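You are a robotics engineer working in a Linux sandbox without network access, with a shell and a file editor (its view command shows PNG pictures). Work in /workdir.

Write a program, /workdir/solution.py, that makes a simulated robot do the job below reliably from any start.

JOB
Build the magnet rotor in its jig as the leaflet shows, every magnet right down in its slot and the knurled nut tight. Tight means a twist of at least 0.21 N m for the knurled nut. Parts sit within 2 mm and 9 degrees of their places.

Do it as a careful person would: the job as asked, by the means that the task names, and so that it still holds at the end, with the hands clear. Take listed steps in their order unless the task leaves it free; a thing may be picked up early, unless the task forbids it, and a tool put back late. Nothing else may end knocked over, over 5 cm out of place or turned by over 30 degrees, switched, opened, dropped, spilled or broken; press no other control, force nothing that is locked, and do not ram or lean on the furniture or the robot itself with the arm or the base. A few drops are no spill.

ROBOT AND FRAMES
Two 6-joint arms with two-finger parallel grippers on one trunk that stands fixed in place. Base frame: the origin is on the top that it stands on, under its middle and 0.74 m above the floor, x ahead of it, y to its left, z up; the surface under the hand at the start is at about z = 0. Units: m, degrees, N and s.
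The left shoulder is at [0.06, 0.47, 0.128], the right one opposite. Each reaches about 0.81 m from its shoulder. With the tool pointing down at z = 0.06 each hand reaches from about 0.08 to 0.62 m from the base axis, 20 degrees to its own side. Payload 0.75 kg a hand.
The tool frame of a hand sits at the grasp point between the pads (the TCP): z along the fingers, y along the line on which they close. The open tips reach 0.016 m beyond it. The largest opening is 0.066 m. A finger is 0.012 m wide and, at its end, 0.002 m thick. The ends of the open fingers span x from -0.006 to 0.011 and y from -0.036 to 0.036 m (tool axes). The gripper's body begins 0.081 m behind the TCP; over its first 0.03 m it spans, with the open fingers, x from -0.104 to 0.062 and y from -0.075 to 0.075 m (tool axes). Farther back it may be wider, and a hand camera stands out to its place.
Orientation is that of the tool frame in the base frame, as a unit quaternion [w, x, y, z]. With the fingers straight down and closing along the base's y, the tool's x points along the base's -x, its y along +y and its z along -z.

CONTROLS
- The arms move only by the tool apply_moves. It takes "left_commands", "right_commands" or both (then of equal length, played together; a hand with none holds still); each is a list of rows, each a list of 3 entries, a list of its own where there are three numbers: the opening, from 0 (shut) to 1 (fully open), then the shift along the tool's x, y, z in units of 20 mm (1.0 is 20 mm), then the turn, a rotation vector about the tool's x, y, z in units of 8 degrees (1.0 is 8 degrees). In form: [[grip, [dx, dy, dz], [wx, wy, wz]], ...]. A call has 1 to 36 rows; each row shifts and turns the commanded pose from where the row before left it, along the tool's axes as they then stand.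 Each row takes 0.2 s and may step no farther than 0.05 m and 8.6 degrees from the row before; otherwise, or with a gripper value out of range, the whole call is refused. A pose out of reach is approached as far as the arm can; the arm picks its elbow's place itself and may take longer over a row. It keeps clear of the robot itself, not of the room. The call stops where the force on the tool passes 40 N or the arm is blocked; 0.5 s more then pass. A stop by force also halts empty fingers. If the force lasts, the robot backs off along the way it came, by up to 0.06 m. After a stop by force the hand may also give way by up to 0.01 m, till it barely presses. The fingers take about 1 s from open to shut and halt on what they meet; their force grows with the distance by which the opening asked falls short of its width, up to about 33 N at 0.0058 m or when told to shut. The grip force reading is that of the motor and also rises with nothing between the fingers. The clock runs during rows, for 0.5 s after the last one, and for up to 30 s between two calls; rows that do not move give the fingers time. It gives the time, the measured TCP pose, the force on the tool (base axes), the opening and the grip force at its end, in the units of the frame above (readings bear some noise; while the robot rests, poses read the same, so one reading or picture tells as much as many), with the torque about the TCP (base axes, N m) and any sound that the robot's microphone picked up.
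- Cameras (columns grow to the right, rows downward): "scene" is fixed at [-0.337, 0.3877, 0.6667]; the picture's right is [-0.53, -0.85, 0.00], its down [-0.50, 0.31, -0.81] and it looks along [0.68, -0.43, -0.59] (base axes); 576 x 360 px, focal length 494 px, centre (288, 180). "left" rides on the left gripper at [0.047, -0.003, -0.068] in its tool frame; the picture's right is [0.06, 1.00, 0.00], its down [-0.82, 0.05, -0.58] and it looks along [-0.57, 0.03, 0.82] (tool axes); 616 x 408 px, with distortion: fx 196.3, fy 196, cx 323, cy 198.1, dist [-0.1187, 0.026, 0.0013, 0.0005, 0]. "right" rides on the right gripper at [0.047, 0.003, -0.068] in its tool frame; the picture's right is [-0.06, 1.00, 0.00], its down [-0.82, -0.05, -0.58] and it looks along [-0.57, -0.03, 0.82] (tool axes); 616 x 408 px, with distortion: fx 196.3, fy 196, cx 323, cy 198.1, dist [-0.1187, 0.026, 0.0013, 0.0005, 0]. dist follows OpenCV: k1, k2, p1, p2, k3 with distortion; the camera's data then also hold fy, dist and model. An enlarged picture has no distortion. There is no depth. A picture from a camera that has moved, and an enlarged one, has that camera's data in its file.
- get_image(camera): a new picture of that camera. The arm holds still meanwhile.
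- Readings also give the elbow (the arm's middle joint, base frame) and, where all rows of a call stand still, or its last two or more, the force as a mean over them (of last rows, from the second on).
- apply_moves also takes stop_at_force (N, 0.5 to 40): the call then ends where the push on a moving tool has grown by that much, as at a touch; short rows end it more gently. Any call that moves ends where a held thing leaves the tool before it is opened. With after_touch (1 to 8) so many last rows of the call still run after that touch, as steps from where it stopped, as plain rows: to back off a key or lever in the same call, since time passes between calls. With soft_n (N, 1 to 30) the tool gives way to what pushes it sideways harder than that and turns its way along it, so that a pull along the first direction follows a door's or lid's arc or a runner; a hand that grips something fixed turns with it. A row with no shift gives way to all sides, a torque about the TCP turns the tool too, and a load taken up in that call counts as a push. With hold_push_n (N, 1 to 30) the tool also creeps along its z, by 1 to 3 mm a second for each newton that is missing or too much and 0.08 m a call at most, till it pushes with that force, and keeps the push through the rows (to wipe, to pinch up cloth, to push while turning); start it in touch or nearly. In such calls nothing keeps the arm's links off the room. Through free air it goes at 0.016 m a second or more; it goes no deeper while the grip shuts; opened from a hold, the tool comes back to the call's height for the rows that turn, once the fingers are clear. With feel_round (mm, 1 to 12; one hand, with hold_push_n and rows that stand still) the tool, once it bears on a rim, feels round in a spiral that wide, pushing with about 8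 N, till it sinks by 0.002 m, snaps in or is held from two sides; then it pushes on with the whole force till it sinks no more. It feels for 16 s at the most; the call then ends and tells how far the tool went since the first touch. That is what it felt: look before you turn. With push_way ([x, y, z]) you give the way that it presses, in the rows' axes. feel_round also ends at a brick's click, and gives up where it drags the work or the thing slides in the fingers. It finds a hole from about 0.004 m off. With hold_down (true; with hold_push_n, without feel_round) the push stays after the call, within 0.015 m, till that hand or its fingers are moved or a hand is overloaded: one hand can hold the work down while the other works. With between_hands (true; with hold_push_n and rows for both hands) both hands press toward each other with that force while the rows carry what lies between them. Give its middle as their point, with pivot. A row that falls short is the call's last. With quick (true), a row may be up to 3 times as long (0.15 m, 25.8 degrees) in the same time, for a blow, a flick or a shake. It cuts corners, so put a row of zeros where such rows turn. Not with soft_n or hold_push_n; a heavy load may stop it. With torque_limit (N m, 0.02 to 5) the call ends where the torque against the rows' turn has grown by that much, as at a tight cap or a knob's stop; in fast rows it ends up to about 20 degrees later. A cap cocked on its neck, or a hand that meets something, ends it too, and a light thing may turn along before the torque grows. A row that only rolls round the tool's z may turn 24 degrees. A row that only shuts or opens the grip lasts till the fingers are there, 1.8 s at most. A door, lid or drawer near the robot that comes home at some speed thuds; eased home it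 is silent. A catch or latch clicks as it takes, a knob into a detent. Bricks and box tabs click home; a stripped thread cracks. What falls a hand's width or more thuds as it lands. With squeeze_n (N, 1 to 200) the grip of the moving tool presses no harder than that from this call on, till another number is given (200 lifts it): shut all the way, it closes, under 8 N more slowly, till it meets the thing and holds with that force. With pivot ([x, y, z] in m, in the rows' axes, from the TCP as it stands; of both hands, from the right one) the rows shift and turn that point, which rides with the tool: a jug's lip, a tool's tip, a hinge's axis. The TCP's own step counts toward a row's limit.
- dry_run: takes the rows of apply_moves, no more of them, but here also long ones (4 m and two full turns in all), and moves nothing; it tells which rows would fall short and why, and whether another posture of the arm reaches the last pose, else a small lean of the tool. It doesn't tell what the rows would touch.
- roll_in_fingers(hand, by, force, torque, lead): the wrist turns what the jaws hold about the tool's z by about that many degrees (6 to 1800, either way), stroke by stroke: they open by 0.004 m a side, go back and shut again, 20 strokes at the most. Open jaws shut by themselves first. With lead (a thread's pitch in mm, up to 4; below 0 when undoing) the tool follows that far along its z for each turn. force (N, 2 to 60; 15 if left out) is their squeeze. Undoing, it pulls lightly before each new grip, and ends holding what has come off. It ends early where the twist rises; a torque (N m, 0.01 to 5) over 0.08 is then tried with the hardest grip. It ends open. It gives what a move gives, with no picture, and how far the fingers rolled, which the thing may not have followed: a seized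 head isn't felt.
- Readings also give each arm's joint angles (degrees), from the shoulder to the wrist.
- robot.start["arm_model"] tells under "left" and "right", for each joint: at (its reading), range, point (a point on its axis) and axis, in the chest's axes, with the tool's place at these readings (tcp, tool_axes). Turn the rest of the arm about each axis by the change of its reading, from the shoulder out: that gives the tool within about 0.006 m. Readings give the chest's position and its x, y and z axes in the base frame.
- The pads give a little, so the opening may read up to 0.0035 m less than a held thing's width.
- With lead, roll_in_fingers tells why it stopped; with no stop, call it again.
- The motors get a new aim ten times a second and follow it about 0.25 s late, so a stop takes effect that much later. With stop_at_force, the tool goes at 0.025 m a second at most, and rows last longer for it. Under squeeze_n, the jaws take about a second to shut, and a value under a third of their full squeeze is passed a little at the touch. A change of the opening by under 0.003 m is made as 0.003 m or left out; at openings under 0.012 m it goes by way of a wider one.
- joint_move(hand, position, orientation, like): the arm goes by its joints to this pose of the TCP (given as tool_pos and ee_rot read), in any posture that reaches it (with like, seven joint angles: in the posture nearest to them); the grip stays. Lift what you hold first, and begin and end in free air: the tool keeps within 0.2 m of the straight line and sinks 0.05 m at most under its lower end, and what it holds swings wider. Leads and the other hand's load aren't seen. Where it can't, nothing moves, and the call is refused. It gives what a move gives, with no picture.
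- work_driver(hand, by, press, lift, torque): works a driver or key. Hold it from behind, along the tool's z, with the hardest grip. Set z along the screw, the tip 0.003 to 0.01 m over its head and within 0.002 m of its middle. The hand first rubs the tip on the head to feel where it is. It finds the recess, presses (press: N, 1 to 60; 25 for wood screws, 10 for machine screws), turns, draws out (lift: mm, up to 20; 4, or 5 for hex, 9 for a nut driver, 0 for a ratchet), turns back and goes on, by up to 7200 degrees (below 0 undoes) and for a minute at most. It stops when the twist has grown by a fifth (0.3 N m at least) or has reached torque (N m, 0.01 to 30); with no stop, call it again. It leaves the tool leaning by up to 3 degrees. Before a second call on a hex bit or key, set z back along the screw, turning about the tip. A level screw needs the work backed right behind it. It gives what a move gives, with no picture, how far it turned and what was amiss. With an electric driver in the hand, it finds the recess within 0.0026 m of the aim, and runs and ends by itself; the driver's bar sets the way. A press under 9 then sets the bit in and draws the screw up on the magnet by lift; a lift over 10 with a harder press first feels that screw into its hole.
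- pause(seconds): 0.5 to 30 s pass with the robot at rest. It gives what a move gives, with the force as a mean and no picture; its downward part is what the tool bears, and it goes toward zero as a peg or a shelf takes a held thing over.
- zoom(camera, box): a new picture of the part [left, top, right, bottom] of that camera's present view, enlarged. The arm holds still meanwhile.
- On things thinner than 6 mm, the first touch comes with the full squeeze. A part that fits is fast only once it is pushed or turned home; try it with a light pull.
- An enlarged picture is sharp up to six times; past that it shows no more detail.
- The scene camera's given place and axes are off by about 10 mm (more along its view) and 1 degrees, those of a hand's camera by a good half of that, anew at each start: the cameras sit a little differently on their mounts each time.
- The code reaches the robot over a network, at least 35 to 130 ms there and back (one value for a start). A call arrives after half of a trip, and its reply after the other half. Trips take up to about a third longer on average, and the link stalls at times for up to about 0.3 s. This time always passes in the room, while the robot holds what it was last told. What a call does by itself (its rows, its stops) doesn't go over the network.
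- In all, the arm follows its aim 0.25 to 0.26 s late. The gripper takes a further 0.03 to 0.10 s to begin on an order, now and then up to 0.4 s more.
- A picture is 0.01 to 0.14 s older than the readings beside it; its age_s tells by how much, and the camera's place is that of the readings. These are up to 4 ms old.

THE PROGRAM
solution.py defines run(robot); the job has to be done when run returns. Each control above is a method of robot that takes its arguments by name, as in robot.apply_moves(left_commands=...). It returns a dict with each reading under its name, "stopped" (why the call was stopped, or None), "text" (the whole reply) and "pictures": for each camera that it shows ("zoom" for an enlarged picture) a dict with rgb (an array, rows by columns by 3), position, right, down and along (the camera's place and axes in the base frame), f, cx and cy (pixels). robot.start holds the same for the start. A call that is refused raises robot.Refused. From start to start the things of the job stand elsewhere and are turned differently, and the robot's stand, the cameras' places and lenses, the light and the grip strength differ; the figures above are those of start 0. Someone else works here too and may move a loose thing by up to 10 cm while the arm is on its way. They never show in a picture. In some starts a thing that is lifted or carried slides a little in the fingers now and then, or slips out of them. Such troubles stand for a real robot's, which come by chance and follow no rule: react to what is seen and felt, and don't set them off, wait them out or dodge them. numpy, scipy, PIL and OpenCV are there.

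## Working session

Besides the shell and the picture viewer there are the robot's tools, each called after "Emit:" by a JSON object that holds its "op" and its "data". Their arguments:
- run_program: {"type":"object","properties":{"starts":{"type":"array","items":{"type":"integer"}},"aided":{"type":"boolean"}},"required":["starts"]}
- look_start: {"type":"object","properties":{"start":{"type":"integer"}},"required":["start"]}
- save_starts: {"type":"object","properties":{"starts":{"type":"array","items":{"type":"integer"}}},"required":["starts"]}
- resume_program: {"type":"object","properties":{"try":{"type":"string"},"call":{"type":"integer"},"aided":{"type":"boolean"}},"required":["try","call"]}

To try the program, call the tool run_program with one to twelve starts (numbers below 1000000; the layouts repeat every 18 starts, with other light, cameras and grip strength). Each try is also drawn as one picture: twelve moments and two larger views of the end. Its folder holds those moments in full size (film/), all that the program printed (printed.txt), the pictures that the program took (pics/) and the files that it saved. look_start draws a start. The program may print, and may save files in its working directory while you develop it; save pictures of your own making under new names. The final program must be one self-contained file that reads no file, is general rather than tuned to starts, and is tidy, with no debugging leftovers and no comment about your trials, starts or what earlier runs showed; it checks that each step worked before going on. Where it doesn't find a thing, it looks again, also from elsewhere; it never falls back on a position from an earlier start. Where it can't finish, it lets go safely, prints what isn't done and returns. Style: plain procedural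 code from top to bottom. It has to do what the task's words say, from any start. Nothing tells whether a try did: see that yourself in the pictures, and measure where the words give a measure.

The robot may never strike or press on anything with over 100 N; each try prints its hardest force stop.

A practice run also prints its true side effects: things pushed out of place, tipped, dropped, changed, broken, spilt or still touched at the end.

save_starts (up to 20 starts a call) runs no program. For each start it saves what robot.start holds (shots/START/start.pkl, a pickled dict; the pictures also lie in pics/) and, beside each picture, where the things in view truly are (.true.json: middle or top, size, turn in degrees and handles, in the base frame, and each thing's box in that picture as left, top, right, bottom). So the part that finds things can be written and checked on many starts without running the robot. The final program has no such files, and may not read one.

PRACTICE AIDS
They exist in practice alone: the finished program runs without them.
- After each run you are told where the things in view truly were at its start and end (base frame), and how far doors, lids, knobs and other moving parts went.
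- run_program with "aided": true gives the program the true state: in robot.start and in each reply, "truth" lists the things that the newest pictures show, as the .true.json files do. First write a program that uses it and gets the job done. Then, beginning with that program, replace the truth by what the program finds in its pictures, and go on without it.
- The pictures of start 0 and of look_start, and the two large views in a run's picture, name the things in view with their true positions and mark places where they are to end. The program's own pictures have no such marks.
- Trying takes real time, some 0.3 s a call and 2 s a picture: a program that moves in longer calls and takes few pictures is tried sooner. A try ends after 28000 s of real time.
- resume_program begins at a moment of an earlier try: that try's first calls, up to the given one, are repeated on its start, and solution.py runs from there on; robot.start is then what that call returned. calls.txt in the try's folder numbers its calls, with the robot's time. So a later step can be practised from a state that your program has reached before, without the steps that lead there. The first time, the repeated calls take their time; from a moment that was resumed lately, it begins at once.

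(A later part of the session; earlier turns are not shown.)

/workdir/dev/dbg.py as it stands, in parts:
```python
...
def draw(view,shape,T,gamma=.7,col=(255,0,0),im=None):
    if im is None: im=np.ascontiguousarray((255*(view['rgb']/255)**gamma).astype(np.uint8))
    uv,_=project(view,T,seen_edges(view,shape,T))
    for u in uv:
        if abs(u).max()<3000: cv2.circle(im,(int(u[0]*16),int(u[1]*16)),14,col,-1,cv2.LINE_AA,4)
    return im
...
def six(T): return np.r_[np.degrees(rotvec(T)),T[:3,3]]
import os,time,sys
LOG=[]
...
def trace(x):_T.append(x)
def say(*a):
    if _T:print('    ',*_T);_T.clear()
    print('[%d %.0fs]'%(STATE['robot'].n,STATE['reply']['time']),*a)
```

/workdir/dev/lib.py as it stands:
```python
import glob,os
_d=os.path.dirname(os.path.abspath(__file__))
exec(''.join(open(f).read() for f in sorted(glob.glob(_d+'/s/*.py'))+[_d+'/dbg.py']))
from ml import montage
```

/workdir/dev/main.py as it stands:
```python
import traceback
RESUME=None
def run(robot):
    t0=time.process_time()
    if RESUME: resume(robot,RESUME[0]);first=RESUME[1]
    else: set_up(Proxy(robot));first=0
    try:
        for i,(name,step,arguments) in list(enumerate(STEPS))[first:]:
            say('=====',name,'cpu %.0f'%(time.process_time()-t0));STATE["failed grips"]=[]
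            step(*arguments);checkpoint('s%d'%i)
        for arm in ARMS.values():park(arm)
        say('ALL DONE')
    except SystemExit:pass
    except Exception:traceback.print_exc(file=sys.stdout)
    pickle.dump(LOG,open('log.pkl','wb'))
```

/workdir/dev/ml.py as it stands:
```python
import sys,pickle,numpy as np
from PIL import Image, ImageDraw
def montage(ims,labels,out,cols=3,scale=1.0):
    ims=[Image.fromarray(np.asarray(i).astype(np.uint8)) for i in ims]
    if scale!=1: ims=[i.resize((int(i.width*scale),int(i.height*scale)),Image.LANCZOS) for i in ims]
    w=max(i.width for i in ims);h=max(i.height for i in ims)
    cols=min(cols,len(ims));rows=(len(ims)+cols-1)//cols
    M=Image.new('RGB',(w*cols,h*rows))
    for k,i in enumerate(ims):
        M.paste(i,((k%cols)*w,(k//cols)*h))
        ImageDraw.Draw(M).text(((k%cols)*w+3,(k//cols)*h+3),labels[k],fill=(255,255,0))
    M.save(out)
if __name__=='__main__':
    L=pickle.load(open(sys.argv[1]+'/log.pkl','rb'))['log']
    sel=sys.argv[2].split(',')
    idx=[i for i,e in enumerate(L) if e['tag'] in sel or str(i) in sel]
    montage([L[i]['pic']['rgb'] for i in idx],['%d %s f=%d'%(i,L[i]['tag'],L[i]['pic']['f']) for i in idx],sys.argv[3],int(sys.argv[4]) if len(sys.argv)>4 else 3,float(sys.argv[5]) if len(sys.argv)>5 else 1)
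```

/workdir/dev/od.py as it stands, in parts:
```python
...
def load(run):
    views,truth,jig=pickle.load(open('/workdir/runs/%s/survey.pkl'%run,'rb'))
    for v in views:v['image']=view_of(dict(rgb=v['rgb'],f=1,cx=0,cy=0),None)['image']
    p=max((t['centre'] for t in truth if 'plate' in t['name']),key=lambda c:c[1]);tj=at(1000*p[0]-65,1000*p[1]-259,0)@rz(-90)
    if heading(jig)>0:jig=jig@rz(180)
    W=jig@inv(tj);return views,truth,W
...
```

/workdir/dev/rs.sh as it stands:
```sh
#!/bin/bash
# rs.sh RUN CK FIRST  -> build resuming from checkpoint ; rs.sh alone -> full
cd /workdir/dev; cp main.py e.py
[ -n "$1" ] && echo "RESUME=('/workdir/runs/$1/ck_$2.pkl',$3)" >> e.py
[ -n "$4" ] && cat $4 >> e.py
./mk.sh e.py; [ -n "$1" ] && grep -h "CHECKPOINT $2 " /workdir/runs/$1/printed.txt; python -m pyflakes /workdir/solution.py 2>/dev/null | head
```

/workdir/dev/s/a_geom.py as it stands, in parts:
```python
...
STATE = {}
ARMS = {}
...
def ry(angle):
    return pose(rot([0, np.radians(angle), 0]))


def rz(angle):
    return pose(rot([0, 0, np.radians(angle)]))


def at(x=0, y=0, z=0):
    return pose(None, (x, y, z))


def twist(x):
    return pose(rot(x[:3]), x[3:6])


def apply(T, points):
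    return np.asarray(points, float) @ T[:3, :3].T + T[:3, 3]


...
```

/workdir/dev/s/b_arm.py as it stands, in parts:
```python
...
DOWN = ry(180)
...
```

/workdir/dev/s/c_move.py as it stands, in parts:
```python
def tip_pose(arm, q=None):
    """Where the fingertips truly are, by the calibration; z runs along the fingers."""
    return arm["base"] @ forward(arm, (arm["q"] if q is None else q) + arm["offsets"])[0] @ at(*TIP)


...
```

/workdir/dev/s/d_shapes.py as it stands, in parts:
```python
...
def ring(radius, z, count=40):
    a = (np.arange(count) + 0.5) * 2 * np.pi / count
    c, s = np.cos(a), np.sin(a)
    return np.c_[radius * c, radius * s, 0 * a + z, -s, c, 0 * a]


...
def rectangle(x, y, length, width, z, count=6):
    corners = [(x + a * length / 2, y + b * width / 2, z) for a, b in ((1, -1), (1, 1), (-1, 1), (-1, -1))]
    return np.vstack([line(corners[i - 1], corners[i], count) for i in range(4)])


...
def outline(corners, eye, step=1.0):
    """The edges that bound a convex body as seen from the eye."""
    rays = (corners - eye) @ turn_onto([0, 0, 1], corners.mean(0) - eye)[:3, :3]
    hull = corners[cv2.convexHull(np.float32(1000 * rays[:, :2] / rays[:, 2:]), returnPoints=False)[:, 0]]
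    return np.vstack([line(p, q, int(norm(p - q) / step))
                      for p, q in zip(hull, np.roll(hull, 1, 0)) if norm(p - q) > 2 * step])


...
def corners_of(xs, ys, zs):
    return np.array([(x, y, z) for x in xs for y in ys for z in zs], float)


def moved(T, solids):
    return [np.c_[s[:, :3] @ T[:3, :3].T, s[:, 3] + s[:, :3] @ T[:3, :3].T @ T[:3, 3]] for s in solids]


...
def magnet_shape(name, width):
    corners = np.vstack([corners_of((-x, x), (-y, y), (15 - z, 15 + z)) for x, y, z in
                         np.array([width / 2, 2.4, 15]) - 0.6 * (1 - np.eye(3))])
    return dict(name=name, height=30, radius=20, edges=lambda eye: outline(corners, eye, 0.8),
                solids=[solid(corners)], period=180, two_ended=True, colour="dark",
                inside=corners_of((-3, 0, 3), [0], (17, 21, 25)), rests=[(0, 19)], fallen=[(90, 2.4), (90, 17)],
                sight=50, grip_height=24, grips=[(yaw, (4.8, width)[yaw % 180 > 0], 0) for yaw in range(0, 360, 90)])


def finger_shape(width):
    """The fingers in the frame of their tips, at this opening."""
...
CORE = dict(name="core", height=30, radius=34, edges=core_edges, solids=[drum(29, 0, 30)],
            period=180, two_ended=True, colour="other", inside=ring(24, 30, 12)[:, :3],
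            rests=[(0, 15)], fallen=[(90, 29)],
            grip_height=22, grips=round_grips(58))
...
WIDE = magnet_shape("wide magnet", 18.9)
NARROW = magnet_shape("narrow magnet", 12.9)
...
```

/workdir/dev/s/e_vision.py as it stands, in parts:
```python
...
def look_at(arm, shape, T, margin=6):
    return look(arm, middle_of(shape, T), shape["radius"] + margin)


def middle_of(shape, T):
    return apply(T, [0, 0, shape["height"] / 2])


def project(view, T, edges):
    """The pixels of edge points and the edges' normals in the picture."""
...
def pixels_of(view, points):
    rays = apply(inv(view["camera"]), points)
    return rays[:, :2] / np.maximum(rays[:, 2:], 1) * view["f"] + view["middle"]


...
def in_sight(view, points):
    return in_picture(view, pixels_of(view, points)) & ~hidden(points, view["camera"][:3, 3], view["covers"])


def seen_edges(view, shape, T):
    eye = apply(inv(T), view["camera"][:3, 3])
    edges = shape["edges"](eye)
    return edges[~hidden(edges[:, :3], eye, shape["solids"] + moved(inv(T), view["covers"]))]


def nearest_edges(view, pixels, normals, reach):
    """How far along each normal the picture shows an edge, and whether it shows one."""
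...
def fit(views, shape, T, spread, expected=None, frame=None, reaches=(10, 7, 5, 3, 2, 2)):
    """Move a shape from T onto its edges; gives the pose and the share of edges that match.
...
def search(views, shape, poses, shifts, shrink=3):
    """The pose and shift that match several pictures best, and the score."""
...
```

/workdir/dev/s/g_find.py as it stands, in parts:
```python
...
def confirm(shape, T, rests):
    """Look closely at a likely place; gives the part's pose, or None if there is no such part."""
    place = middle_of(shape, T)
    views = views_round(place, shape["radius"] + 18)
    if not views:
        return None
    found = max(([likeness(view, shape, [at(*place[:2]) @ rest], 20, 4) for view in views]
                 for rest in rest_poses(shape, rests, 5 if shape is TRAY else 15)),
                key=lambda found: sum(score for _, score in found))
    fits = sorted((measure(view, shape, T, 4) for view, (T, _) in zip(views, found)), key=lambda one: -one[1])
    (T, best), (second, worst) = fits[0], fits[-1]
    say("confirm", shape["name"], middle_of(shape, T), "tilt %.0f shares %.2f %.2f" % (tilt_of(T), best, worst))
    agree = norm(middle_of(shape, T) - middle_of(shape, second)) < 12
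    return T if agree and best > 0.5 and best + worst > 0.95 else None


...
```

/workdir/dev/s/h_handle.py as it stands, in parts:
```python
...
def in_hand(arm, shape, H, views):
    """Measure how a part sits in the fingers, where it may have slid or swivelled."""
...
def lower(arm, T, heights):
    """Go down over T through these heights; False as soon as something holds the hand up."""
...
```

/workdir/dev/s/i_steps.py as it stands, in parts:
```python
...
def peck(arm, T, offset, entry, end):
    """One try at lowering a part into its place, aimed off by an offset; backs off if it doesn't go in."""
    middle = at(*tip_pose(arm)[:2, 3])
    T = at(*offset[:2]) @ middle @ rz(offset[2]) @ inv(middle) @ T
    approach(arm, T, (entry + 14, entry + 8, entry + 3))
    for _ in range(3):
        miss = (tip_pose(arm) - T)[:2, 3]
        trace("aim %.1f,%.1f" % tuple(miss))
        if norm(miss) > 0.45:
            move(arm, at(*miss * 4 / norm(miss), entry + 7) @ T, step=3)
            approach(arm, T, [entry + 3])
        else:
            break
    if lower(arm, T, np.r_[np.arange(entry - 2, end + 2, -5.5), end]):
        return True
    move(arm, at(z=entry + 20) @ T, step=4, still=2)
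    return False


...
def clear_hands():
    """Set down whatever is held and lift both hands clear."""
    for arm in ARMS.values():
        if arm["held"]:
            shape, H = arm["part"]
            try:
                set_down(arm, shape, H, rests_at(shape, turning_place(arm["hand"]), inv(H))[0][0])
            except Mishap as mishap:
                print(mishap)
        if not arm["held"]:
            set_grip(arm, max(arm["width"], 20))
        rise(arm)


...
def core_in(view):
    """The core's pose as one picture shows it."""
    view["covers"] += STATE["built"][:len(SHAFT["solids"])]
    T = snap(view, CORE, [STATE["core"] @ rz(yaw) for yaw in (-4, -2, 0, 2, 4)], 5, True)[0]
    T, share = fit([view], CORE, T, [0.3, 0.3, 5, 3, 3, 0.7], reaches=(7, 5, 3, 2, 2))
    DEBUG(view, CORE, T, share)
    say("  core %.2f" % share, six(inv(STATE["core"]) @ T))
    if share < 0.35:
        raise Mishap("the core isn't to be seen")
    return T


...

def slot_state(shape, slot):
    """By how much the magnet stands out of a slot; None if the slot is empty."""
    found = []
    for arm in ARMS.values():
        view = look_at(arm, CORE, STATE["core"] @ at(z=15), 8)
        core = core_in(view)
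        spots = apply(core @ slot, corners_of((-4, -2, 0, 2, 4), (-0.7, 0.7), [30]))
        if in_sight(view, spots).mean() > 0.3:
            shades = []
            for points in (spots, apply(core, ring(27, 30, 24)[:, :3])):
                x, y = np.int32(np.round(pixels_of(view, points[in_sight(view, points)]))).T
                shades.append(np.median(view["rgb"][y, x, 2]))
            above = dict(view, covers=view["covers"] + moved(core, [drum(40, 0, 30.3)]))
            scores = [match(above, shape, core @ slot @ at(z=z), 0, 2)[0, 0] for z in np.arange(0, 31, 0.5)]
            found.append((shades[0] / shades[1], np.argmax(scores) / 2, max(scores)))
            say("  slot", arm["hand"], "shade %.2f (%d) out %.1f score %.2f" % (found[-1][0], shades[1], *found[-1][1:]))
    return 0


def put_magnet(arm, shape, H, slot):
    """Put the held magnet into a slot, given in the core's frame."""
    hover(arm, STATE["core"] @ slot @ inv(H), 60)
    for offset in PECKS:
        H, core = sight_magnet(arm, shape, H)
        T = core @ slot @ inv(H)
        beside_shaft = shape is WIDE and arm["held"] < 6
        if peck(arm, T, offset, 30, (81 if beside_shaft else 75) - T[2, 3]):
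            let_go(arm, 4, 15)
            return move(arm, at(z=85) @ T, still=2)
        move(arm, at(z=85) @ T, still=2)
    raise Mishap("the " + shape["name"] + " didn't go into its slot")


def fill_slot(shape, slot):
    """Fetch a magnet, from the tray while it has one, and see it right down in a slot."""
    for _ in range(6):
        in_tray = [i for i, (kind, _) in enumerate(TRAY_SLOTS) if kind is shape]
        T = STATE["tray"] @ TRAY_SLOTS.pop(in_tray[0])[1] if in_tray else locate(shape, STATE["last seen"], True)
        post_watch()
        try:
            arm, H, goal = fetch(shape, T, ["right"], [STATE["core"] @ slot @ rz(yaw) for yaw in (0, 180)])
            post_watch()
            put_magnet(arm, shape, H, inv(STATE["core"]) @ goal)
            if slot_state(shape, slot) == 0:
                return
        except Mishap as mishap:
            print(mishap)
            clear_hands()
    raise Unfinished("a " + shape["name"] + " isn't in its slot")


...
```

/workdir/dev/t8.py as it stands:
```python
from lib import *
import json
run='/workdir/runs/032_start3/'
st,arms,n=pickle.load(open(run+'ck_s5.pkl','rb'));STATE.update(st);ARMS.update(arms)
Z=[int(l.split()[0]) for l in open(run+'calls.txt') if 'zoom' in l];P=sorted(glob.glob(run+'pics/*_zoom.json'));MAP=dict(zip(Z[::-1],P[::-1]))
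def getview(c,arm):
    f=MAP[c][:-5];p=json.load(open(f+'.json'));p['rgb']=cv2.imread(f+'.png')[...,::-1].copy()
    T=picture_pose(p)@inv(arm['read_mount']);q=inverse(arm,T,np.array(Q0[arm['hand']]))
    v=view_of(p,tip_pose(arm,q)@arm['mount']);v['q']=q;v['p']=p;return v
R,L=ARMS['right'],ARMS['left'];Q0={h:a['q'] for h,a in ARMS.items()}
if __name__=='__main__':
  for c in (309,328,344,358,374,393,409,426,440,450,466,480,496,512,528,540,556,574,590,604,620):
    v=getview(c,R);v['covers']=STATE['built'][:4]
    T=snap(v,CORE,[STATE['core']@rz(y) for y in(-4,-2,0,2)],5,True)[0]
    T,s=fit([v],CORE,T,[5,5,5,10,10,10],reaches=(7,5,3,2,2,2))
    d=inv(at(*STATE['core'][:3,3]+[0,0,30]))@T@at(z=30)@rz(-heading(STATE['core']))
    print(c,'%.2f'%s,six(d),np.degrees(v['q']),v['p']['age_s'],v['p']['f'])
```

View /workdir/m1.png

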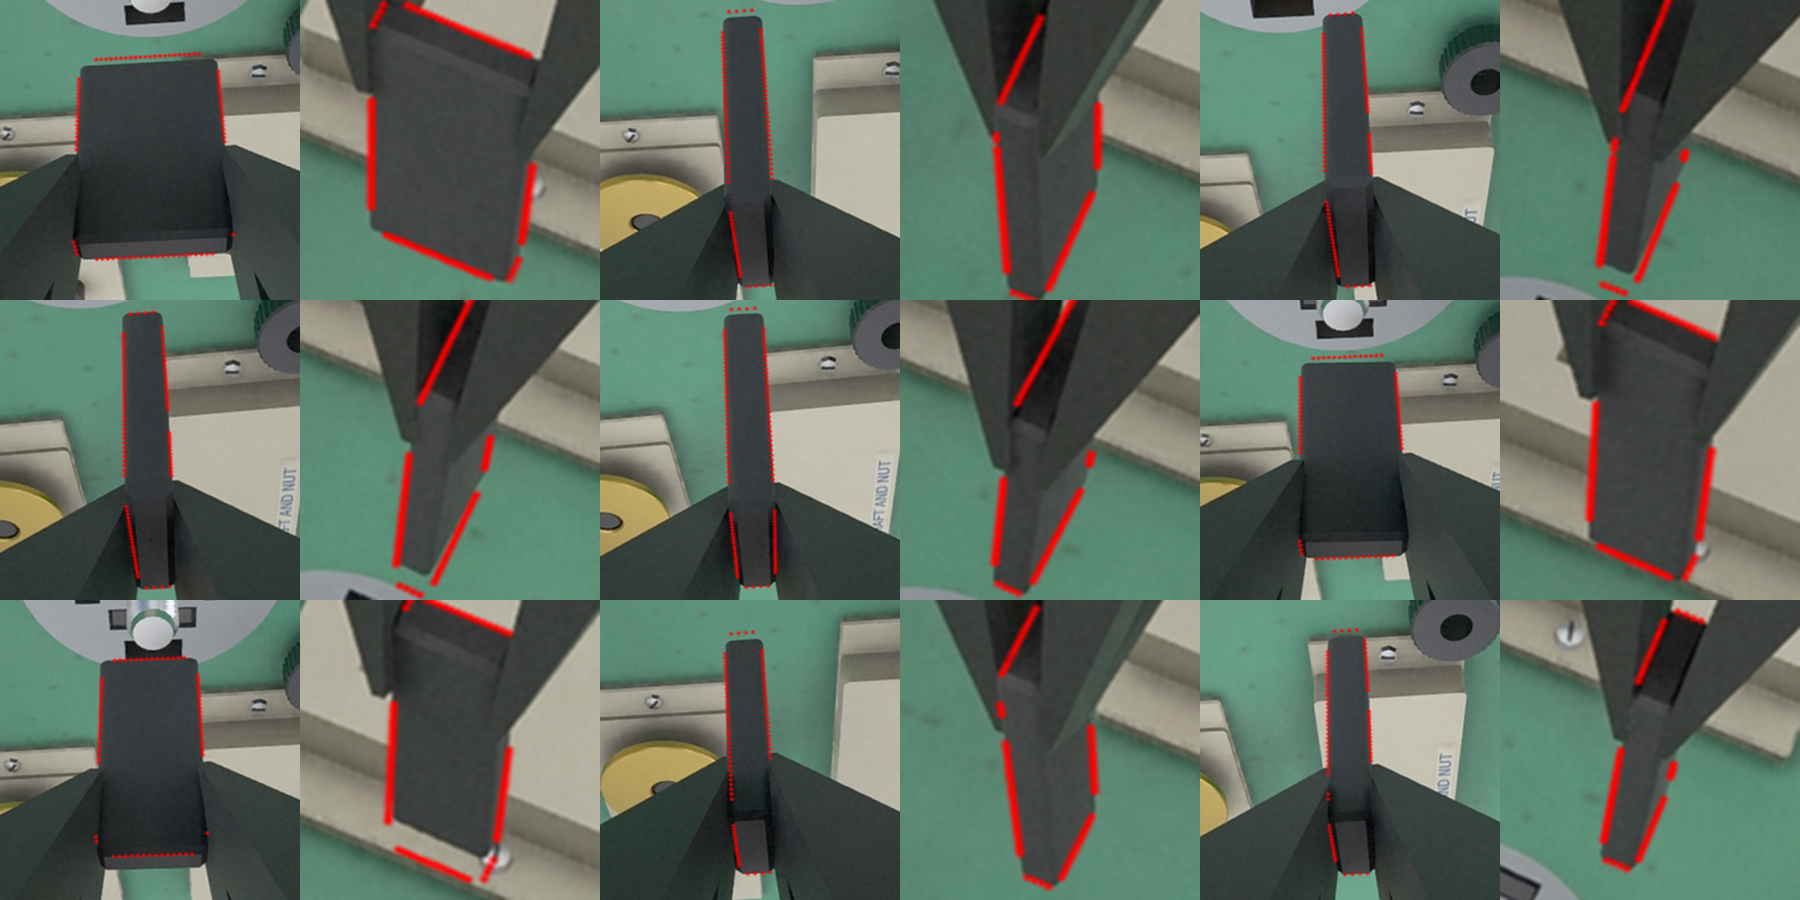

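```bash
cd /workdir/dev; python - <<'EOF'
import json,glob
f=glob.glob('/workdir/shots/*/pics/*scene.true.json')[0];d=json.load(open(f));d=d if isinstance(d,list) else d[list(d)[0]]
for t in d:
    if 'magnet' in t['name']:print(t['name'],t.get('size'))
EOF
cat > t11.py <<'EOF'
from t8 import *
import lib;lib.say=lambda *a:0;lib.DEBUG=lambda *a,**k:0
def mk(width,th,L,cz,c,cl):
    pts=np.vstack([corners_of((-x,x),(-y,y),(15-z,15+z)) for x,y,z in[(width/2-c,th/2-c,L/2),(width/2-cl,th/2,L/2-cz),(width/2,th/2-cl,L/2-cz)]])
    return dict(WIDE,edges=lambda eye:outline(pts,eye,.8),solids=[])
S=[]
for c,shape,thick,t in((310,WIDE,0,25),(345,WIDE,1,25),(375,WIDE,0,25),(410,WIDE,1,20),(451,WIDE,1,20),(467,WIDE,1,20),(513,NARROW,0,25),(529,NARROW,0,25),(557,NARROW,1,25),(591,NARROW,0,30),(637,NARROW,1,25)):
    own,below,across=getview(c-2,R),getview(c-1,R),getview(c,L);R['q']=own['q']
    w=3.9 if thick else (17.9 if shape is WIDE else 11.8);fg=moved(tip_pose(R),finger_shape(w)['wedges'])
    for v in(own,below,across):v['covers']=list(fg)
    core,seen=core_in(below),core_in(across);across['camera']=core@inv(seen)@across['camera']
    G=at(z=24)@rz(0 if thick else 90)@ry(-t)@DOWN@at(z=3);W=18.9 if shape is WIDE else 12.9
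    H=in_hand(R,mk(W,4.8,30,1.2,1.2,.3),inv(G),[own,across]);S.append([own,across,W,tip_pose(R)@H])
def model(p,W):return mk(W+p[0],*p[1:])
p=np.array([0,4.8,30,1.2,1.2,.3])
for it in range(4):
    obs=[]
    for s in S:
        m=model(p,s[2]);s[3],sh=fit(s[:2],m,s[3],[9]*6,reaches=(7,5,4,3));o=[]
        for v in s[:2]:
            e=seen_edges(v,m,s[3]);px,n=project(v,s[3],e);off,f=nearest_edges(v,px,n,6 if v is s[0] else 3);o.append((px+n*off[:,None])[f])
        obs.append(o)
    def res(x):
        out=[]
        for i,(s,o) in enumerate(zip(S,obs)):
            q=x[:6];T=s[3]@twist(x[6+6*i:12+6*i]);W=s[2]+q[0];th,L_,cz,c,cl=q[1:]
            pts=np.vstack([corners_of((-a,a),(-b,b),(15-z,15+z)) for a,b,z in[(W/2-c,th/2-c,L_/2),(W/2-cl,th/2,L_/2-cz),(W/2,th/2-cl,L_/2-cz)]])
            for v,px in zip(s[:2],o):
                E=ConvexHull(pixels_of(v,apply(T,pts))).equations;out.append((px@E[:,:2].T+E[:,2]).max(1)*norm(v['camera'][:3,3]-T[:3,3])/v['f'])
        return np.concatenate(out+[(x[:6]-[0,4.8,30,1.2,1.2,.3])*.05])
    r=least_squares(res,np.r_[p,np.zeros(6*len(S))],loss='cauchy',f_scale=.1,max_nfev=8,diff_step=None);p=r.x[:6];print(p,np.median(abs(r.fun)),np.mean(abs(r.fun)<.2))
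    for i,s in enumerate(S):s[3]=s[3]@twist(r.x[6+6*i:12+6*i])
ims=[]
for s in S[:9]:
  for view in s[:2]:
    T=s[3];im=draw(view,model(p,s[2]),T);c=np.int32(pixels_of(view,middle_of(WIDE,T)[None])[0]);r=int(20*view['f']/norm(view['camera'][:3,3]-T[:3,3]))
    ims.append(cv2.resize(cv2.getRectSubPix(im,(2*r,2*r),(float(c[0]),float(c[1]))),(260,260),interpolation=cv2.INTER_CUBIC))
montage(ims,['']*len(ims),'/workdir/m1.png',6,1)
EOF
python t11.py
```

```text
[ -0.10   4.90  30.07   1.07   1.14   0.51] 0.05237299126386301 0.8633736205990541
[ -0.01   4.95  29.77   0.91   0.96   0.74] 0.031997463069343465 0.8844114528101803
[ -0.01   4.95  29.77   0.92   0.96   0.74] 0.032308454767016215 0.8800442233278054
[  0.00   4.95  29.76   0.92   0.96   0.76] 0.028689118483261573 0.8784530386740331Traceback (most recent call last):
  File "<stdin>", line 3, in <module>
TypeError: 'float' object is not iterable
```

View /workdir/m1.png

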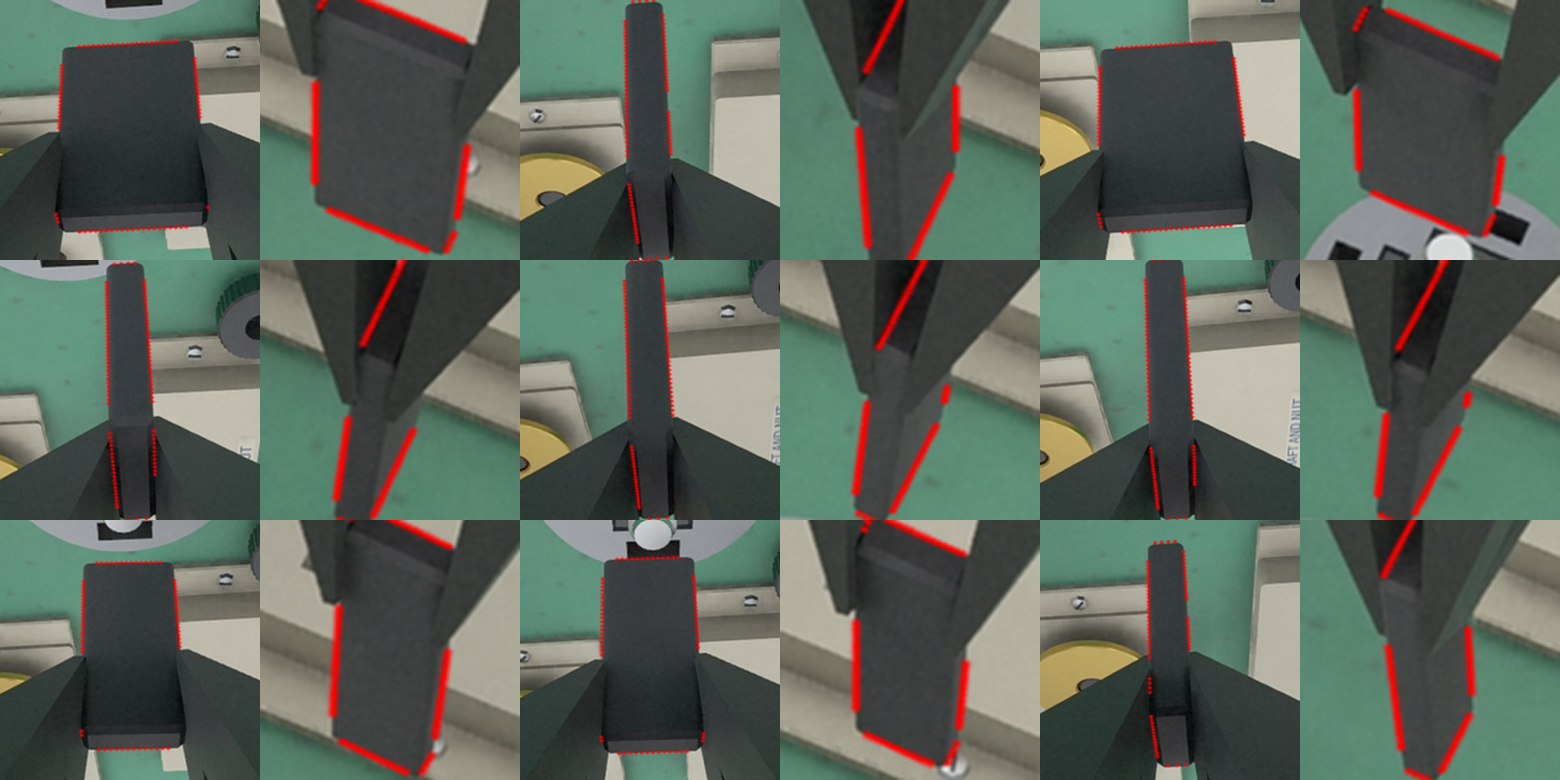

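```bash
cd /workdir/dev; python - <<'EOF'
p='s/d_shapes.py';s=open(p).read()
s=s.replace('np.array([width / 2, 2.4, 15]) - 0.6 * (1 - np.eye(3))','np.array([width / 2, 2.47, 14.88]) - 0.9 * (1 - np.eye(3))')
s=s.replace('return dict(name=name, height=30, radius=20,','return dict(name=name, width=width, height=30, radius=20,')
open(p,'w').write(s)
p='s/g_find.py';s=open(p).read()
s=s.replace('''                key=lambda found: sum(score for _, score in found))
''','''                key=lambda found: sum(score for _, score in found)
                / (1 + (norm((found[0][0] - found[-1][0])[:3, 3]) / 15) ** 2))
''')
open(p,'w').write(s)
p='s/i_steps.py';s=open(p).read()
a=s.index('def slot_state');b=s.index('def put_magnet')
s=s[:a]+'''def shades(view, points):
    """How light the points in sight are, in blue, which reflections of brass lack."""
    x, y = np.int32(np.round(pixels_of(view, points[in_sight(view, points)]))).T
    return np.float32(view["rgb"][y, x, 2])


def slot_state(shape, slot):
    """Whether a slot is filled, and whether something dark stands out over the core's face round it."""
    inside, beside = [], []
    for arm in ARMS.values():
        view = look_at(arm, CORE, STATE["core"] @ at(z=15), 8)
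        core = core_in(view)
        face = np.median(shades(view, apply(core, ring(27, 30)[:, :3])))
        inside.extend(shades(view, apply(core @ slot, corners_of((-4, -2, 0, 2, 4), (-0.7, 0.7), [30]))) / face)
        around = shades(view, apply(core @ slot, rectangle(0, 0, shape["width"] + 3, 8, 30, 8)[:, :3])) / face
        beside.append((around < 0.6).sum())
        trace(arm["hand"] + " face %d " % face + " ".join("%.2f" % np.median(np.r_[shades(view, apply(core @ rz(a) @ at(r) @ rz(90), corners_of((-4, -2, 0, 2, 4), (-0.7, 0.7), [30]))) / face]) for r in (14, 22.5) for a in (0, 90, 180, 270)))
    say("slot %.2f" % np.median(inside), *beside)
    return True or np.median(inside) > 0.28, False and max(beside) > 3


'''+s[b:]
s=s.replace("            if slot_state(shape, slot) == 0:\n","            filled, proud = slot_state(shape, slot)\n            if filled and not proud:\n")
s=s.replace('''    say("  core %.2f" % share, six(inv(STATE["core"]) @ T))
''','''    trace("core %.2f %.1f,%.1f,%.1f,%.1f" % (share, *six(inv(STATE["core"]) @ T)[2:]))
''')
s=s.replace('''    if lower(arm, T, np.r_[np.arange(entry - 2, end + 2, -5.5), end]):
        return True
''','''    if lower(arm, T, np.r_[np.arange(entry - 2, end + 2, -5.5), end]):
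        say("peck ok")
        return True
    say("peck BLOCKED")
''')
s=s.replace('            print(mishap)','            print("MISHAP", mishap)')
open(p,'w').write(s)
EOF
cat > rep.py <<'EOF'
import sys,glob,re
for d in sorted(glob.glob('/workdir/runs/%s_start*'%sys.argv[1]),key=lambda d:int(d.split('start')[-1])):
    L=open(d+'/printed.txt').read().split('\n');o=[];
    for l in L:
        if '=====' in l:o.append('|'+l.split('===== ')[1].split(' cpu')[0].replace('the ','').replace(' ','')[:6])
        elif 'peck ok' in l:o.append('.')
        elif 'peck BLOCKED' in l:o.append('x')
        elif 'MISHAP' in l:o.append('<%s>'%l.split('MISHAP ')[1])
        elif 'stopped:' in l and 'torque grew' not in l:o.append('<STOP %s>'%l.split()[1])
        elif re.search('Error|Unfinished|Refused|Not done',l):o.append('!!'+l[-70:])
        elif 'ALL DONE' in l:o.append(l)
        elif ' plan ' in l and 'False' in l:o.append('T')
    print(d.split('/')[-1],''.join(o))
EOF
python - <<'EOF'
s=open('/workdir/dev/dbg.py').read()
s=s.replace("import os,time,sys","import os,time,sys,builtins\n_OUT=[]\ndef print(*a,**k):\n    if 'robot' not in STATE or not hasattr(STATE['robot'],'n'):return builtins.print(*a,**k)\n    with open('out.txt','a') as f:builtins.print(*a,file=f)")
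open('/workdir/dev/dbg.py','w').write(s)
s=open('/workdir/dev/main.py').read()
s=s.replace("except Exception:traceback.print_exc(file=sys.stdout)","except Exception:print(traceback.format_exc())")
s+="    builtins.print(*open('out.txt').read().strip().split('\\n')[-2:],sep='\\n')\n"
open('/workdir/dev/main.py','w').write(s)
EOF
sed -i 's/printed.txt/out.txt/' rep.py; sed -i 's#/workdir/runs/$1/printed.txt#/workdir/runs/$1/{printed,out}.txt -s#' rs.sh; ./rs.sh
```

```text
(no output)
```

Emit:
{"op": "run_program", "data": {"starts": [0,1,2,4,6]}}

```text
start 0: the program ran to its end; ended at 1498 s after 888 calls; force stops 0; side effects: none; picture: runs/037_start0/film.png
truly, at the start (base frame, m): rotor shaft middle [0.216, -0.08, 0.042], turned -101.0 degrees; brass end plate middle [0.35, 0.309, 0.018], turned -90.0 degrees; brass end plate middle [0.35, 0.221, 0.018], turned -90.0 degrees; slotted rotor core middle [0.436, 0.269, 0.015], turned -115.0 degrees; wide magnet middle [0.343, -0.109, 0.019], turned -90.0 degrees; wide magnet middle [0.343, -0.153, 0.019], turned -90.0 degrees; wide magnet middle [0.343, -0.197, 0.019], turned -90.0 degrees; wide magnet middle [0.343, -0.241, 0.019], turned -90.0 degrees; narrow magnet middle [0.283, -0.109, 0.019], turned -90.0 degrees; narrow magnet middle [0.283, -0.153, 0.019], turned -90.0 degrees; narrow magnet middle [0.283, -0.197, 0.019], turned -90.0 degrees; narrow magnet middle [0.283, -0.241, 0.019], turned -90.0 degrees; knurled nut middle [0.266, 0.314, 0.008], turned 48.0 degrees; leaflet middle [0.552, -0.047, 0.133], turned -74.0 degrees
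truly, at the end (base frame, m): rotor shaft middle [0.285, 0.05, 0.05], turned -92.0 degrees; brass end plate middle [0.285, 0.05, 0.038], turned 90.0 degrees; brass end plate middle [0.285, 0.05, 0.072], turned 177.0 degrees; slotted rotor core middle [0.285, 0.05, 0.055], turned -90.0 degrees; wide magnet middle [0.285, 0.036, 0.055], turned 0.0 degrees; wide magnet middle [0.299, 0.05, 0.055], turned -90.0 degrees; wide magnet middle [0.285, 0.064, 0.055], turned 0.0 degrees; wide magnet middle [0.271, 0.05, 0.055], turned -90.0 degrees; narrow magnet middle [0.285, 0.027, 0.055], turned 0.0 degrees; narrow magnet middle [0.308, 0.05, 0.055], turned -90.0 degrees; narrow magnet middle [0.285, 0.072, 0.055], turned 0.0 degrees; narrow magnet middle [0.263, 0.05, 0.055], turned -90.0 degrees; knurled nut middle [0.285, 0.05, 0.082], turned -118.0 degrees
  return _methods._mean(a, axis=axis, dtype=dtype,
  ret = ret.dtype.type(ret / rcount)
CHECKPOINT s8 call 887 t 1491.3
[888 1498s] ALL DONE

start 1: the program ran to its end; ended at 871 s after 501 calls; force stops 1, the hardest at 40 N; side effects: none; picture: runs/037_start1/film.png
truly, at the start (base frame, m): rotor shaft middle [0.304, 0.038, 0.042], turned -134.0 degrees; brass end plate middle [0.3, 0.309, 0.018], turned -90.0 degrees; brass end plate middle [0.3, 0.221, 0.018], turned -90.0 degrees; slotted rotor core middle [0.29, 0.423, 0.015], turned 171.0 degrees; wide magnet middle [0.293, -0.109, 0.019], turned -90.0 degrees; wide magnet middle [0.293, -0.153, 0.019], turned -90.0 degrees; wide magnet middle [0.293, -0.197, 0.019], turned -90.0 degrees; wide magnet middle [0.293, -0.241, 0.019], turned -90.0 degrees; narrow magnet middle [0.233, -0.109, 0.019], turned -90.0 degrees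; narrow magnet middle [0.233, -0.153, 0.019], turned -90.0 degrees; narrow magnet middle [0.233, -0.197, 0.019], turned -90.0 degrees; narrow magnet middle [0.233, -0.241, 0.019], turned -90.0 degrees; knurled nut middle [0.148, 0.067, 0.008], turned -131.0 degrees; leaflet middle [0.482, 0.055, 0.133], turned -102.0 degrees
truly, at the end (base frame, m): rotor shaft middle [0.235, 0.05, 0.05], turned 90.0 degrees; brass end plate middle [0.3, 0.309, 0.018], turned -90.0 degrees; brass end plate middle [0.235, 0.05, 0.038], turned -88.0 degrees; slotted rotor core middle [0.235, 0.05, 0.055], turned -88.0 degrees; wide magnet middle [0.293, -0.109, 0.019], turned -90.0 degrees; wide magnet middle [0.235, 0.036, 0.055], turned 2.0 degrees; wide magnet middle [0.249, 0.05, 0.055], turned -88.0 degrees; wide magnet middle [0.235, 0.064, 0.055], turned 2.0 degrees; narrow magnet middle [0.233, -0.109, 0.019], turned -90.0 degrees; narrow magnet middle [0.233, -0.153, 0.019], turned -90.0 degrees; narrow magnet middle [0.233, -0.197, 0.019], turned -90.0 degrees; narrow magnet middle [0.233, -0.241, 0.019], turned -90.0 degrees; knurled nut middle [0.148, 0.067, 0.008], turned -131.0 degrees; leaflet middle [0.482, 0.055, 0.133], turned -102.0 degrees
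  return _methods._mean(a, axis=axis, dtype=dtype,
  ret = ret.dtype.type(ret / rcount)
    raise Unfinished("the " + shape["name"] + " lies out of reach")
<run_path>.Unfinished: the wide magnet lies out of reach

start 2: the program ran to its end; ended at 1004 s after 508 calls; force stops 0; side effects: none; picture: runs/037_start2/film.png
truly, at the start (base frame, m): rotor shaft middle [0.226, 0.438, 0.042], turned -162.0 degrees; brass end plate middle [0.3, 0.359, 0.018], turned -90.0 degrees; brass end plate middle [0.3, 0.271, 0.018], turned -90.0 degrees; slotted rotor core middle [0.406, 0.368, 0.015], turned 47.0 degrees; wide magnet middle [0.293, -0.059, 0.019], turned -90.0 degrees; wide magnet middle [0.293, -0.103, 0.019], turned -90.0 degrees; wide magnet middle [0.293, -0.147, 0.019], turned -90.0 degrees; wide magnet middle [0.293, -0.191, 0.019], turned -90.0 degrees; narrow magnet middle [0.233, -0.059, 0.019], turned -90.0 degrees; narrow magnet middle [0.233, -0.103, 0.019], turned -90.0 degrees; narrow magnet middle [0.233, -0.147, 0.019], turned -90.0 degrees; narrow magnet middle [0.233, -0.191, 0.019], turned -90.0 degrees; knurled nut middle [0.244, 0.183, 0.008], turned -175.0 degrees; leaflet middle [0.526, 0.037, 0.133], turned -84.0 degrees
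truly, at the end (base frame, m): rotor shaft middle [0.235, 0.1, 0.05], turned 90.0 degrees; brass end plate middle [0.3, 0.359, 0.018], turned -90.0 degrees; brass end plate middle [0.235, 0.1, 0.038], turned -91.0 degrees; slotted rotor core middle [0.42, 0.426, 0.015], turned 44.0 degrees; wide magnet middle [0.293, -0.059, 0.019], turned -90.0 degrees; wide magnet middle [0.293, -0.103, 0.019], turned -90.0 degrees; wide magnet middle [0.293, -0.147, 0.019], turned -90.0 degrees; wide magnet middle [0.293, -0.191, 0.019], turned -90.0 degrees; narrow magnet middle [0.233, -0.059, 0.019], turned -90.0 degrees; narrow magnet middle [0.233, -0.103, 0.019], turned -90.0 degrees; narrow magnet middle [0.233, -0.147, 0.019], turned -90.0 degrees; narrow magnet middle [0.233, -0.191, 0.019], turned -90.0 degrees; knurled nut middle [0.244, 0.183, 0.008], turned -175.0 degrees; leaflet middle [0.526, 0.037, 0.133], turned -84.0 degrees
    raise Unfinished("the " + shape["name"] + " isn't in its place")
<run_path>.Unfinished: the core isn't in its place

start 4: the program ran to its end; ended at 1177 s after 673 calls; force stops 0; side effects: none; picture: runs/037_start4/film.png
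truly, at the start (base frame, m): rotor shaft middle [0.331, 0.246, 0.042], turned 83.0 degrees; brass end plate middle [0.25, 0.309, 0.018], turned -90.0 degrees; brass end plate middle [0.25, 0.221, 0.018], turned -90.0 degrees; slotted rotor core middle [0.042, 0.286, 0.015], turned 149.0 degrees; wide magnet middle [0.243, -0.109, 0.019], turned -90.0 degrees; wide magnet middle [0.243, -0.153, 0.019], turned -90.0 degrees; wide magnet middle [0.243, -0.197, 0.019], turned -90.0 degrees; wide magnet middle [0.243, -0.241, 0.019], turned -90.0 degrees; narrow magnet middle [0.183, -0.109, 0.019], turned -90.0 degrees; narrow magnet middle [0.183, -0.153, 0.019], turned -90.0 degrees; narrow magnet middle [0.183, -0.197, 0.019], turned -90.0 degrees; narrow magnet middle [0.183, -0.241, 0.019], turned -90.0 degrees; knurled nut middle [0.137, 0.079, 0.012], turned -42.0 degrees; leaflet middle [0.515, 0.069, 0.133], turned -93.0 degrees
truly, at the end (base frame, m): rotor shaft middle [0.185, 0.05, 0.05], turned 88.0 degrees; brass end plate middle [0.185, 0.05, 0.038], turned -110.0 degrees; brass end plate middle [0.185, 0.05, 0.072], turned 176.0 degrees; slotted rotor core middle [0.185, 0.05, 0.055], turned 84.0 degrees; wide magnet middle [0.184, 0.036, 0.055], turned -6.0 degrees; wide magnet middle [0.199, 0.049, 0.055], turned -96.0 degrees; wide magnet middle [0.187, 0.064, 0.055], turned -6.0 degrees; wide magnet middle [0.171, 0.052, 0.055], turned 84.0 degrees; narrow magnet middle [0.183, 0.028, 0.055], turned 174.0 degrees; narrow magnet middle [0.208, 0.048, 0.055], turned -95.0 degrees; narrow magnet middle [0.187, 0.073, 0.055], turned 174.0 degrees; narrow magnet middle [0.163, 0.053, 0.055], turned -96.0 degrees; knurled nut middle [0.185, 0.05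, 0.082], turned 48.0 degrees
  return _methods._mean(a, axis=axis, dtype=dtype,
  ret = ret.dtype.type(ret / rcount)
CHECKPOINT s8 call 672 t 1172.5
[673 1177s] ALL DONE

start 6: the program ran to its end; ended at 845 s after 416 calls; force stops 0; side effects: none; picture: runs/037_start6/film.png
truly, at the start (base frame, m): rotor shaft middle [0.358, 0.019, 0.042], turned -21.0 degrees; brass end plate middle [0.35, 0.309, 0.018], turned -90.0 degrees; brass end plate middle [0.35, 0.221, 0.018], turned -90.0 degrees; slotted rotor core middle [0.242, 0.447, 0.015], turned -65.0 degrees; wide magnet middle [0.343, -0.109, 0.019], turned -90.0 degrees; wide magnet middle [0.343, -0.153, 0.019], turned -90.0 degrees; wide magnet middle [0.343, -0.197, 0.019], turned -90.0 degrees; wide magnet middle [0.343, -0.241, 0.019], turned -90.0 degrees; narrow magnet middle [0.283, -0.109, 0.019], turned -90.0 degrees; narrow magnet middle [0.283, -0.153, 0.019], turned -90.0 degrees; narrow magnet middle [0.283, -0.197, 0.019], turned -90.0 degrees; narrow magnet middle [0.283, -0.241, 0.019], turned -90.0 degrees; knurled nut middle [0.211, 0.156, 0.015], turned 130.0 degrees; leaflet middle [0.607, -0.035, 0.133], turned -94.0 degrees
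truly, at the end (base frame, m): rotor shaft middle [0.326, -0.014, 0.009], turned -46.0 degrees; brass end plate middle [0.35, 0.309, 0.018], turned -90.0 degrees; brass end plate middle [0.35, 0.221, 0.018], turned -90.0 degrees; slotted rotor core middle [0.242, 0.447, 0.015], turned -65.0 degrees; wide magnet middle [0.343, -0.109, 0.019], turned -90.0 degrees; wide magnet middle [0.343, -0.153, 0.019], turned -90.0 degrees; wide magnet middle [0.343, -0.197, 0.019], turned -90.0 degrees; wide magnet middle [0.343, -0.241, 0.019], turned -90.0 degrees; narrow magnet middle [0.283, -0.109, 0.019], turned -90.0 degrees; narrow magnet middle [0.283, -0.153, 0.019], turned -90.0 degrees; narrow magnet middle [0.283, -0.197, 0.019], turned -90.0 degrees; narrow magnet middle [0.283, -0.241, 0.019], turned -90.0 degrees; knurled nut middle [0.211, 0.156, 0.015], turned 130.0 degrees; leaflet middle [0.607, -0.035, 0.133], turned -94.0 degrees
    raise Unfinished("the " + shape["name"] + " lies out of reach")
<run_path>.Unfinished: the shaft lies out of reach
```

```bash
cd /workdir/dev; python rep.py 037
```

```text
037_start0 |findin|shaft.|lowerp.|corexx.|widema..x..|narrowxx...xxxxx.|upperp.|nutTT<the nut isn't where it was>T.|tighte[888 1498s] ALL DONE
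037_start1 |findin|shaft.|lowerp.|core.|widemaxxxxx.xx..<the wide magnet isn't where it was>T<STOP 491><the fingers didn't get round the wide magnet>!!    raise Unfinished("the " + shape["name"] + " lies out of reach")!!<run_path>.Unfinished: the wide magnet lies out of reach
037_start2 |findin|shaft.|lowerp.|core<the core isn't where it was><the core isn't where it was><the core isn't where it was><the core isn't where it was><the core isn't where it was><the core isn't where it was>!!    raise Unfinished("the " + shape["name"] + " isn't in its place")!!<run_path>.Unfinished: the core isn't in its place
037_start4 |findin|shaft.|lowerp.|core.|widemax....|narrow....|upperp.|nut.|tighte[673 1177s] ALL DONE
037_start6 |findin|shaftxx.!!    raise Unfinished("the " + shape["name"] + " lies out of reach")!!<run_path>.Unfinished: the shaft lies out of reach
```

```bash
cd /workdir/runs; echo == 6; sed -n '5,60p' 037_start6/out.txt | grep -v -e CHECKPOINT -e '^  File' -e '^    [~a-z]*[~^]' | cut -c1-200 | tr -s ' ' | head -32; echo == 2; sed -n '/the core cpu/,$p' 037_start2/out.txt | cut -c1-200 | tr -s ' ' | head -16
```

```text
== 6
[99 181s] ===== the shaft cpu 19
[99 181s] candidates shaft 0.40(362,20,42 t0) 0.27(218,152,42 t0) 0.20(258,263,42 t0) 0.19(256,48,42 t0) 0.19(542,180,42 t0)
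[103 195s] confirm shaft [362.68 21.24 41.99] tilt 0 shares 0.76 0.71
[103 195s] plan shaft left True cost 0.1 w 10.7 [ -7.10 1.10 162.19 362.93 21.16 42.00] [ 3.92 3.93 -89.68 289.99 52.74 50.01]
[115 218s] shut [ -0.46 0.21 -0.26] w 9.8
[120 228s] in hand shaft 0.74 [ 0.94 3.32 -2.72 -4.79 0.08 6.41]
 aim -0.0,1.0 aim -0.8,0.3 aim -0.2,0.8 18:-0.5,1.0,-1.5 12:-0.6,1.1,-2.1 7:-0.1,0.1,3.0 2:-0.2,-1.5,7.8
[133 245s] peck BLOCKED
[135 248s] in hand shaft 0.67 [ 0.04 -5.41 7.54 3.10 0.64 0.54]
 aim -0.3,0.4 aim 0.3,-1.4 aim -0.4,0.1 18:-0.2,-0.3,0.1 12:0.1,-0.1,-1.4 7:-0.2,-0.0,1.9 2:0.3,-2.4,6.9
[146 262s] peck BLOCKED
[148 265s] in hand shaft 0.46 [ 0.04 -7.27 -2.41 2.52 -0.40 4.65]
 aim -0.6,0.3 aim 1.3,-1.2 aim -0.0,-0.3 18:-0.3,-0.1,0.8 12:0.4,0.0,-0.4 7:-0.1,0.3,-0.0 2:0.1,0.1,2.7 -2:-0.1,-0.8,5.4
[160 280s] peck ok
[167 292s] on jig shaft score 0.03 share 0.15 colour 0.00 [ -2.19 -1.38 162.29 1.99 -0.14 57.06]
[171 298s] confirm shaft [345.85 12.63 8.81] tilt 96 shares 0.24 0.23
[210 370s] candidates shaft 0.26(253,106,42 t0) 0.22(258,65,9 t95) 0.19(307,-76,42 t0) 0.19(507,-231,42 t0) 0.18(241,160,9 t95)
[214 399s] confirm shaft [257.76 85.40 2.63] tilt 83 shares 0.41 0.31
[218 407s] confirm shaft [257.22 65.28 5.67] tilt 95 shares 0.46 0.44
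[223 423s] confirm shaft [323.64 -86.90 7.96] tilt 99 shares 0.26 0.19
[227 434s] confirm shaft [507.62 -236.12 42.00] tilt 0 shares 0.25 0.20
[232 451s] confirm shaft [241.89 169.70 4.63] tilt 98 shares 0.47 0.44
[236 460s] confirm shaft [271.05 455.19 42.00] tilt 0 shares 0.17 0.15
[241 471s] confirm shaft [351.70 -205.78 15.64] tilt 90 shares 0.38 0.24
[276 524s] candidates shaft 0.28(215,154,42 t0) 0.25(248,426,42 t0) 0.21(257,43,9 t95) 0.20(258,66,9 t95) 0.20(233,464,42 t0)
[280 550s] confirm shaft [239.70 161.79 6.37] tilt 99 shares 0.35 0.27
[284 560s] confirm shaft [231.38 449.10 22.04] tilt 109 shares 0.25 0.19
[288 573s] confirm shaft [257.05 45.29 8.58] tilt 86 shares 0.45 0.40
[292 580s] confirm shaft [259.53 63.17 0.40] tilt 83 shares 0.44 0.34
[296 590s] confirm shaft [242.78 463.73 10.73] tilt 104 shares 0.21 0.16
[300 598s] confirm shaft [259.58 448.58 5.98] tilt 84 shares 0.21 0.18
[305 610s] confirm shaft [324.21 232.57 9.76] tilt 89 shares 0.41 0.36
== 2
[180 300s] ===== the core cpu 29
[180 300s] candidates core 0.52(404,368,15 t0) 0.21(302,271,15 t0) 0.19(300,360,15 t0) 0.14(204,332,15 t0) 0.13(468,-64,15 t0)
[184 312s] confirm core [406.79 367.15 11.99] tilt 0 shares 0.96 0.95
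[184 312s] plan core left True cost 0.2 w 58.0 [ 14.16 2.15 -162.16 407.29 367.30 16.04] [ -5.24 9.07 59.84 235.82 98.97 58.55]
MISHAP the core isn't where it was
[197 342s] on jig core score 0.15 share 0.18 colour 0.46 [ -1.05 -1.87 163.69 -0.33 -0.46 -0.52]
[201 349s] confirm core [435.36 391.40 28.24] tilt 95 shares 0.16 0.13
[239 409s] candidates core 0.39(185,-58,29 t90) 0.36(250,310,29 t90) 0.30(433,222,29 t90) 0.30(45,-380,29 t90) 0.29(505,-161,29 t90)
[244 440s] confirm core [197.46 -70.31 30.86] tilt 105 shares 0.19 0.15
[249 454s] confirm core [262.80 336.94 33.59] tilt 92 shares 0.22 0.15
[253 462s] confirm core [437.04 226.36 30.31] tilt 83 shares 0.85 0.83
[253 462s] plan core left True cost 12.2 w 58.0 [-26.94 -52.65 -81.93 437.07 230.97 27.65] [-35.18 35.18 84.92 236.08 97.30 59.38]
MISHAP the core isn't where it was
[265 488s] on jig core score 0.14 share 0.21 colour 0.50 [ 0.41 1.31 59.62 -0.69 -0.69 -1.77]
[269 498s] confirm core [440.69 220.73 32.59] tilt 91 shares 0.14 0.13
[305 555s] candidates core 0.36(213,-82,29 t90) 0.35(201,229,29 t90) 0.34(201,215,29 t90) 0.33(213,-104,29 t90) 0.33(213,-71,29 t90)
```

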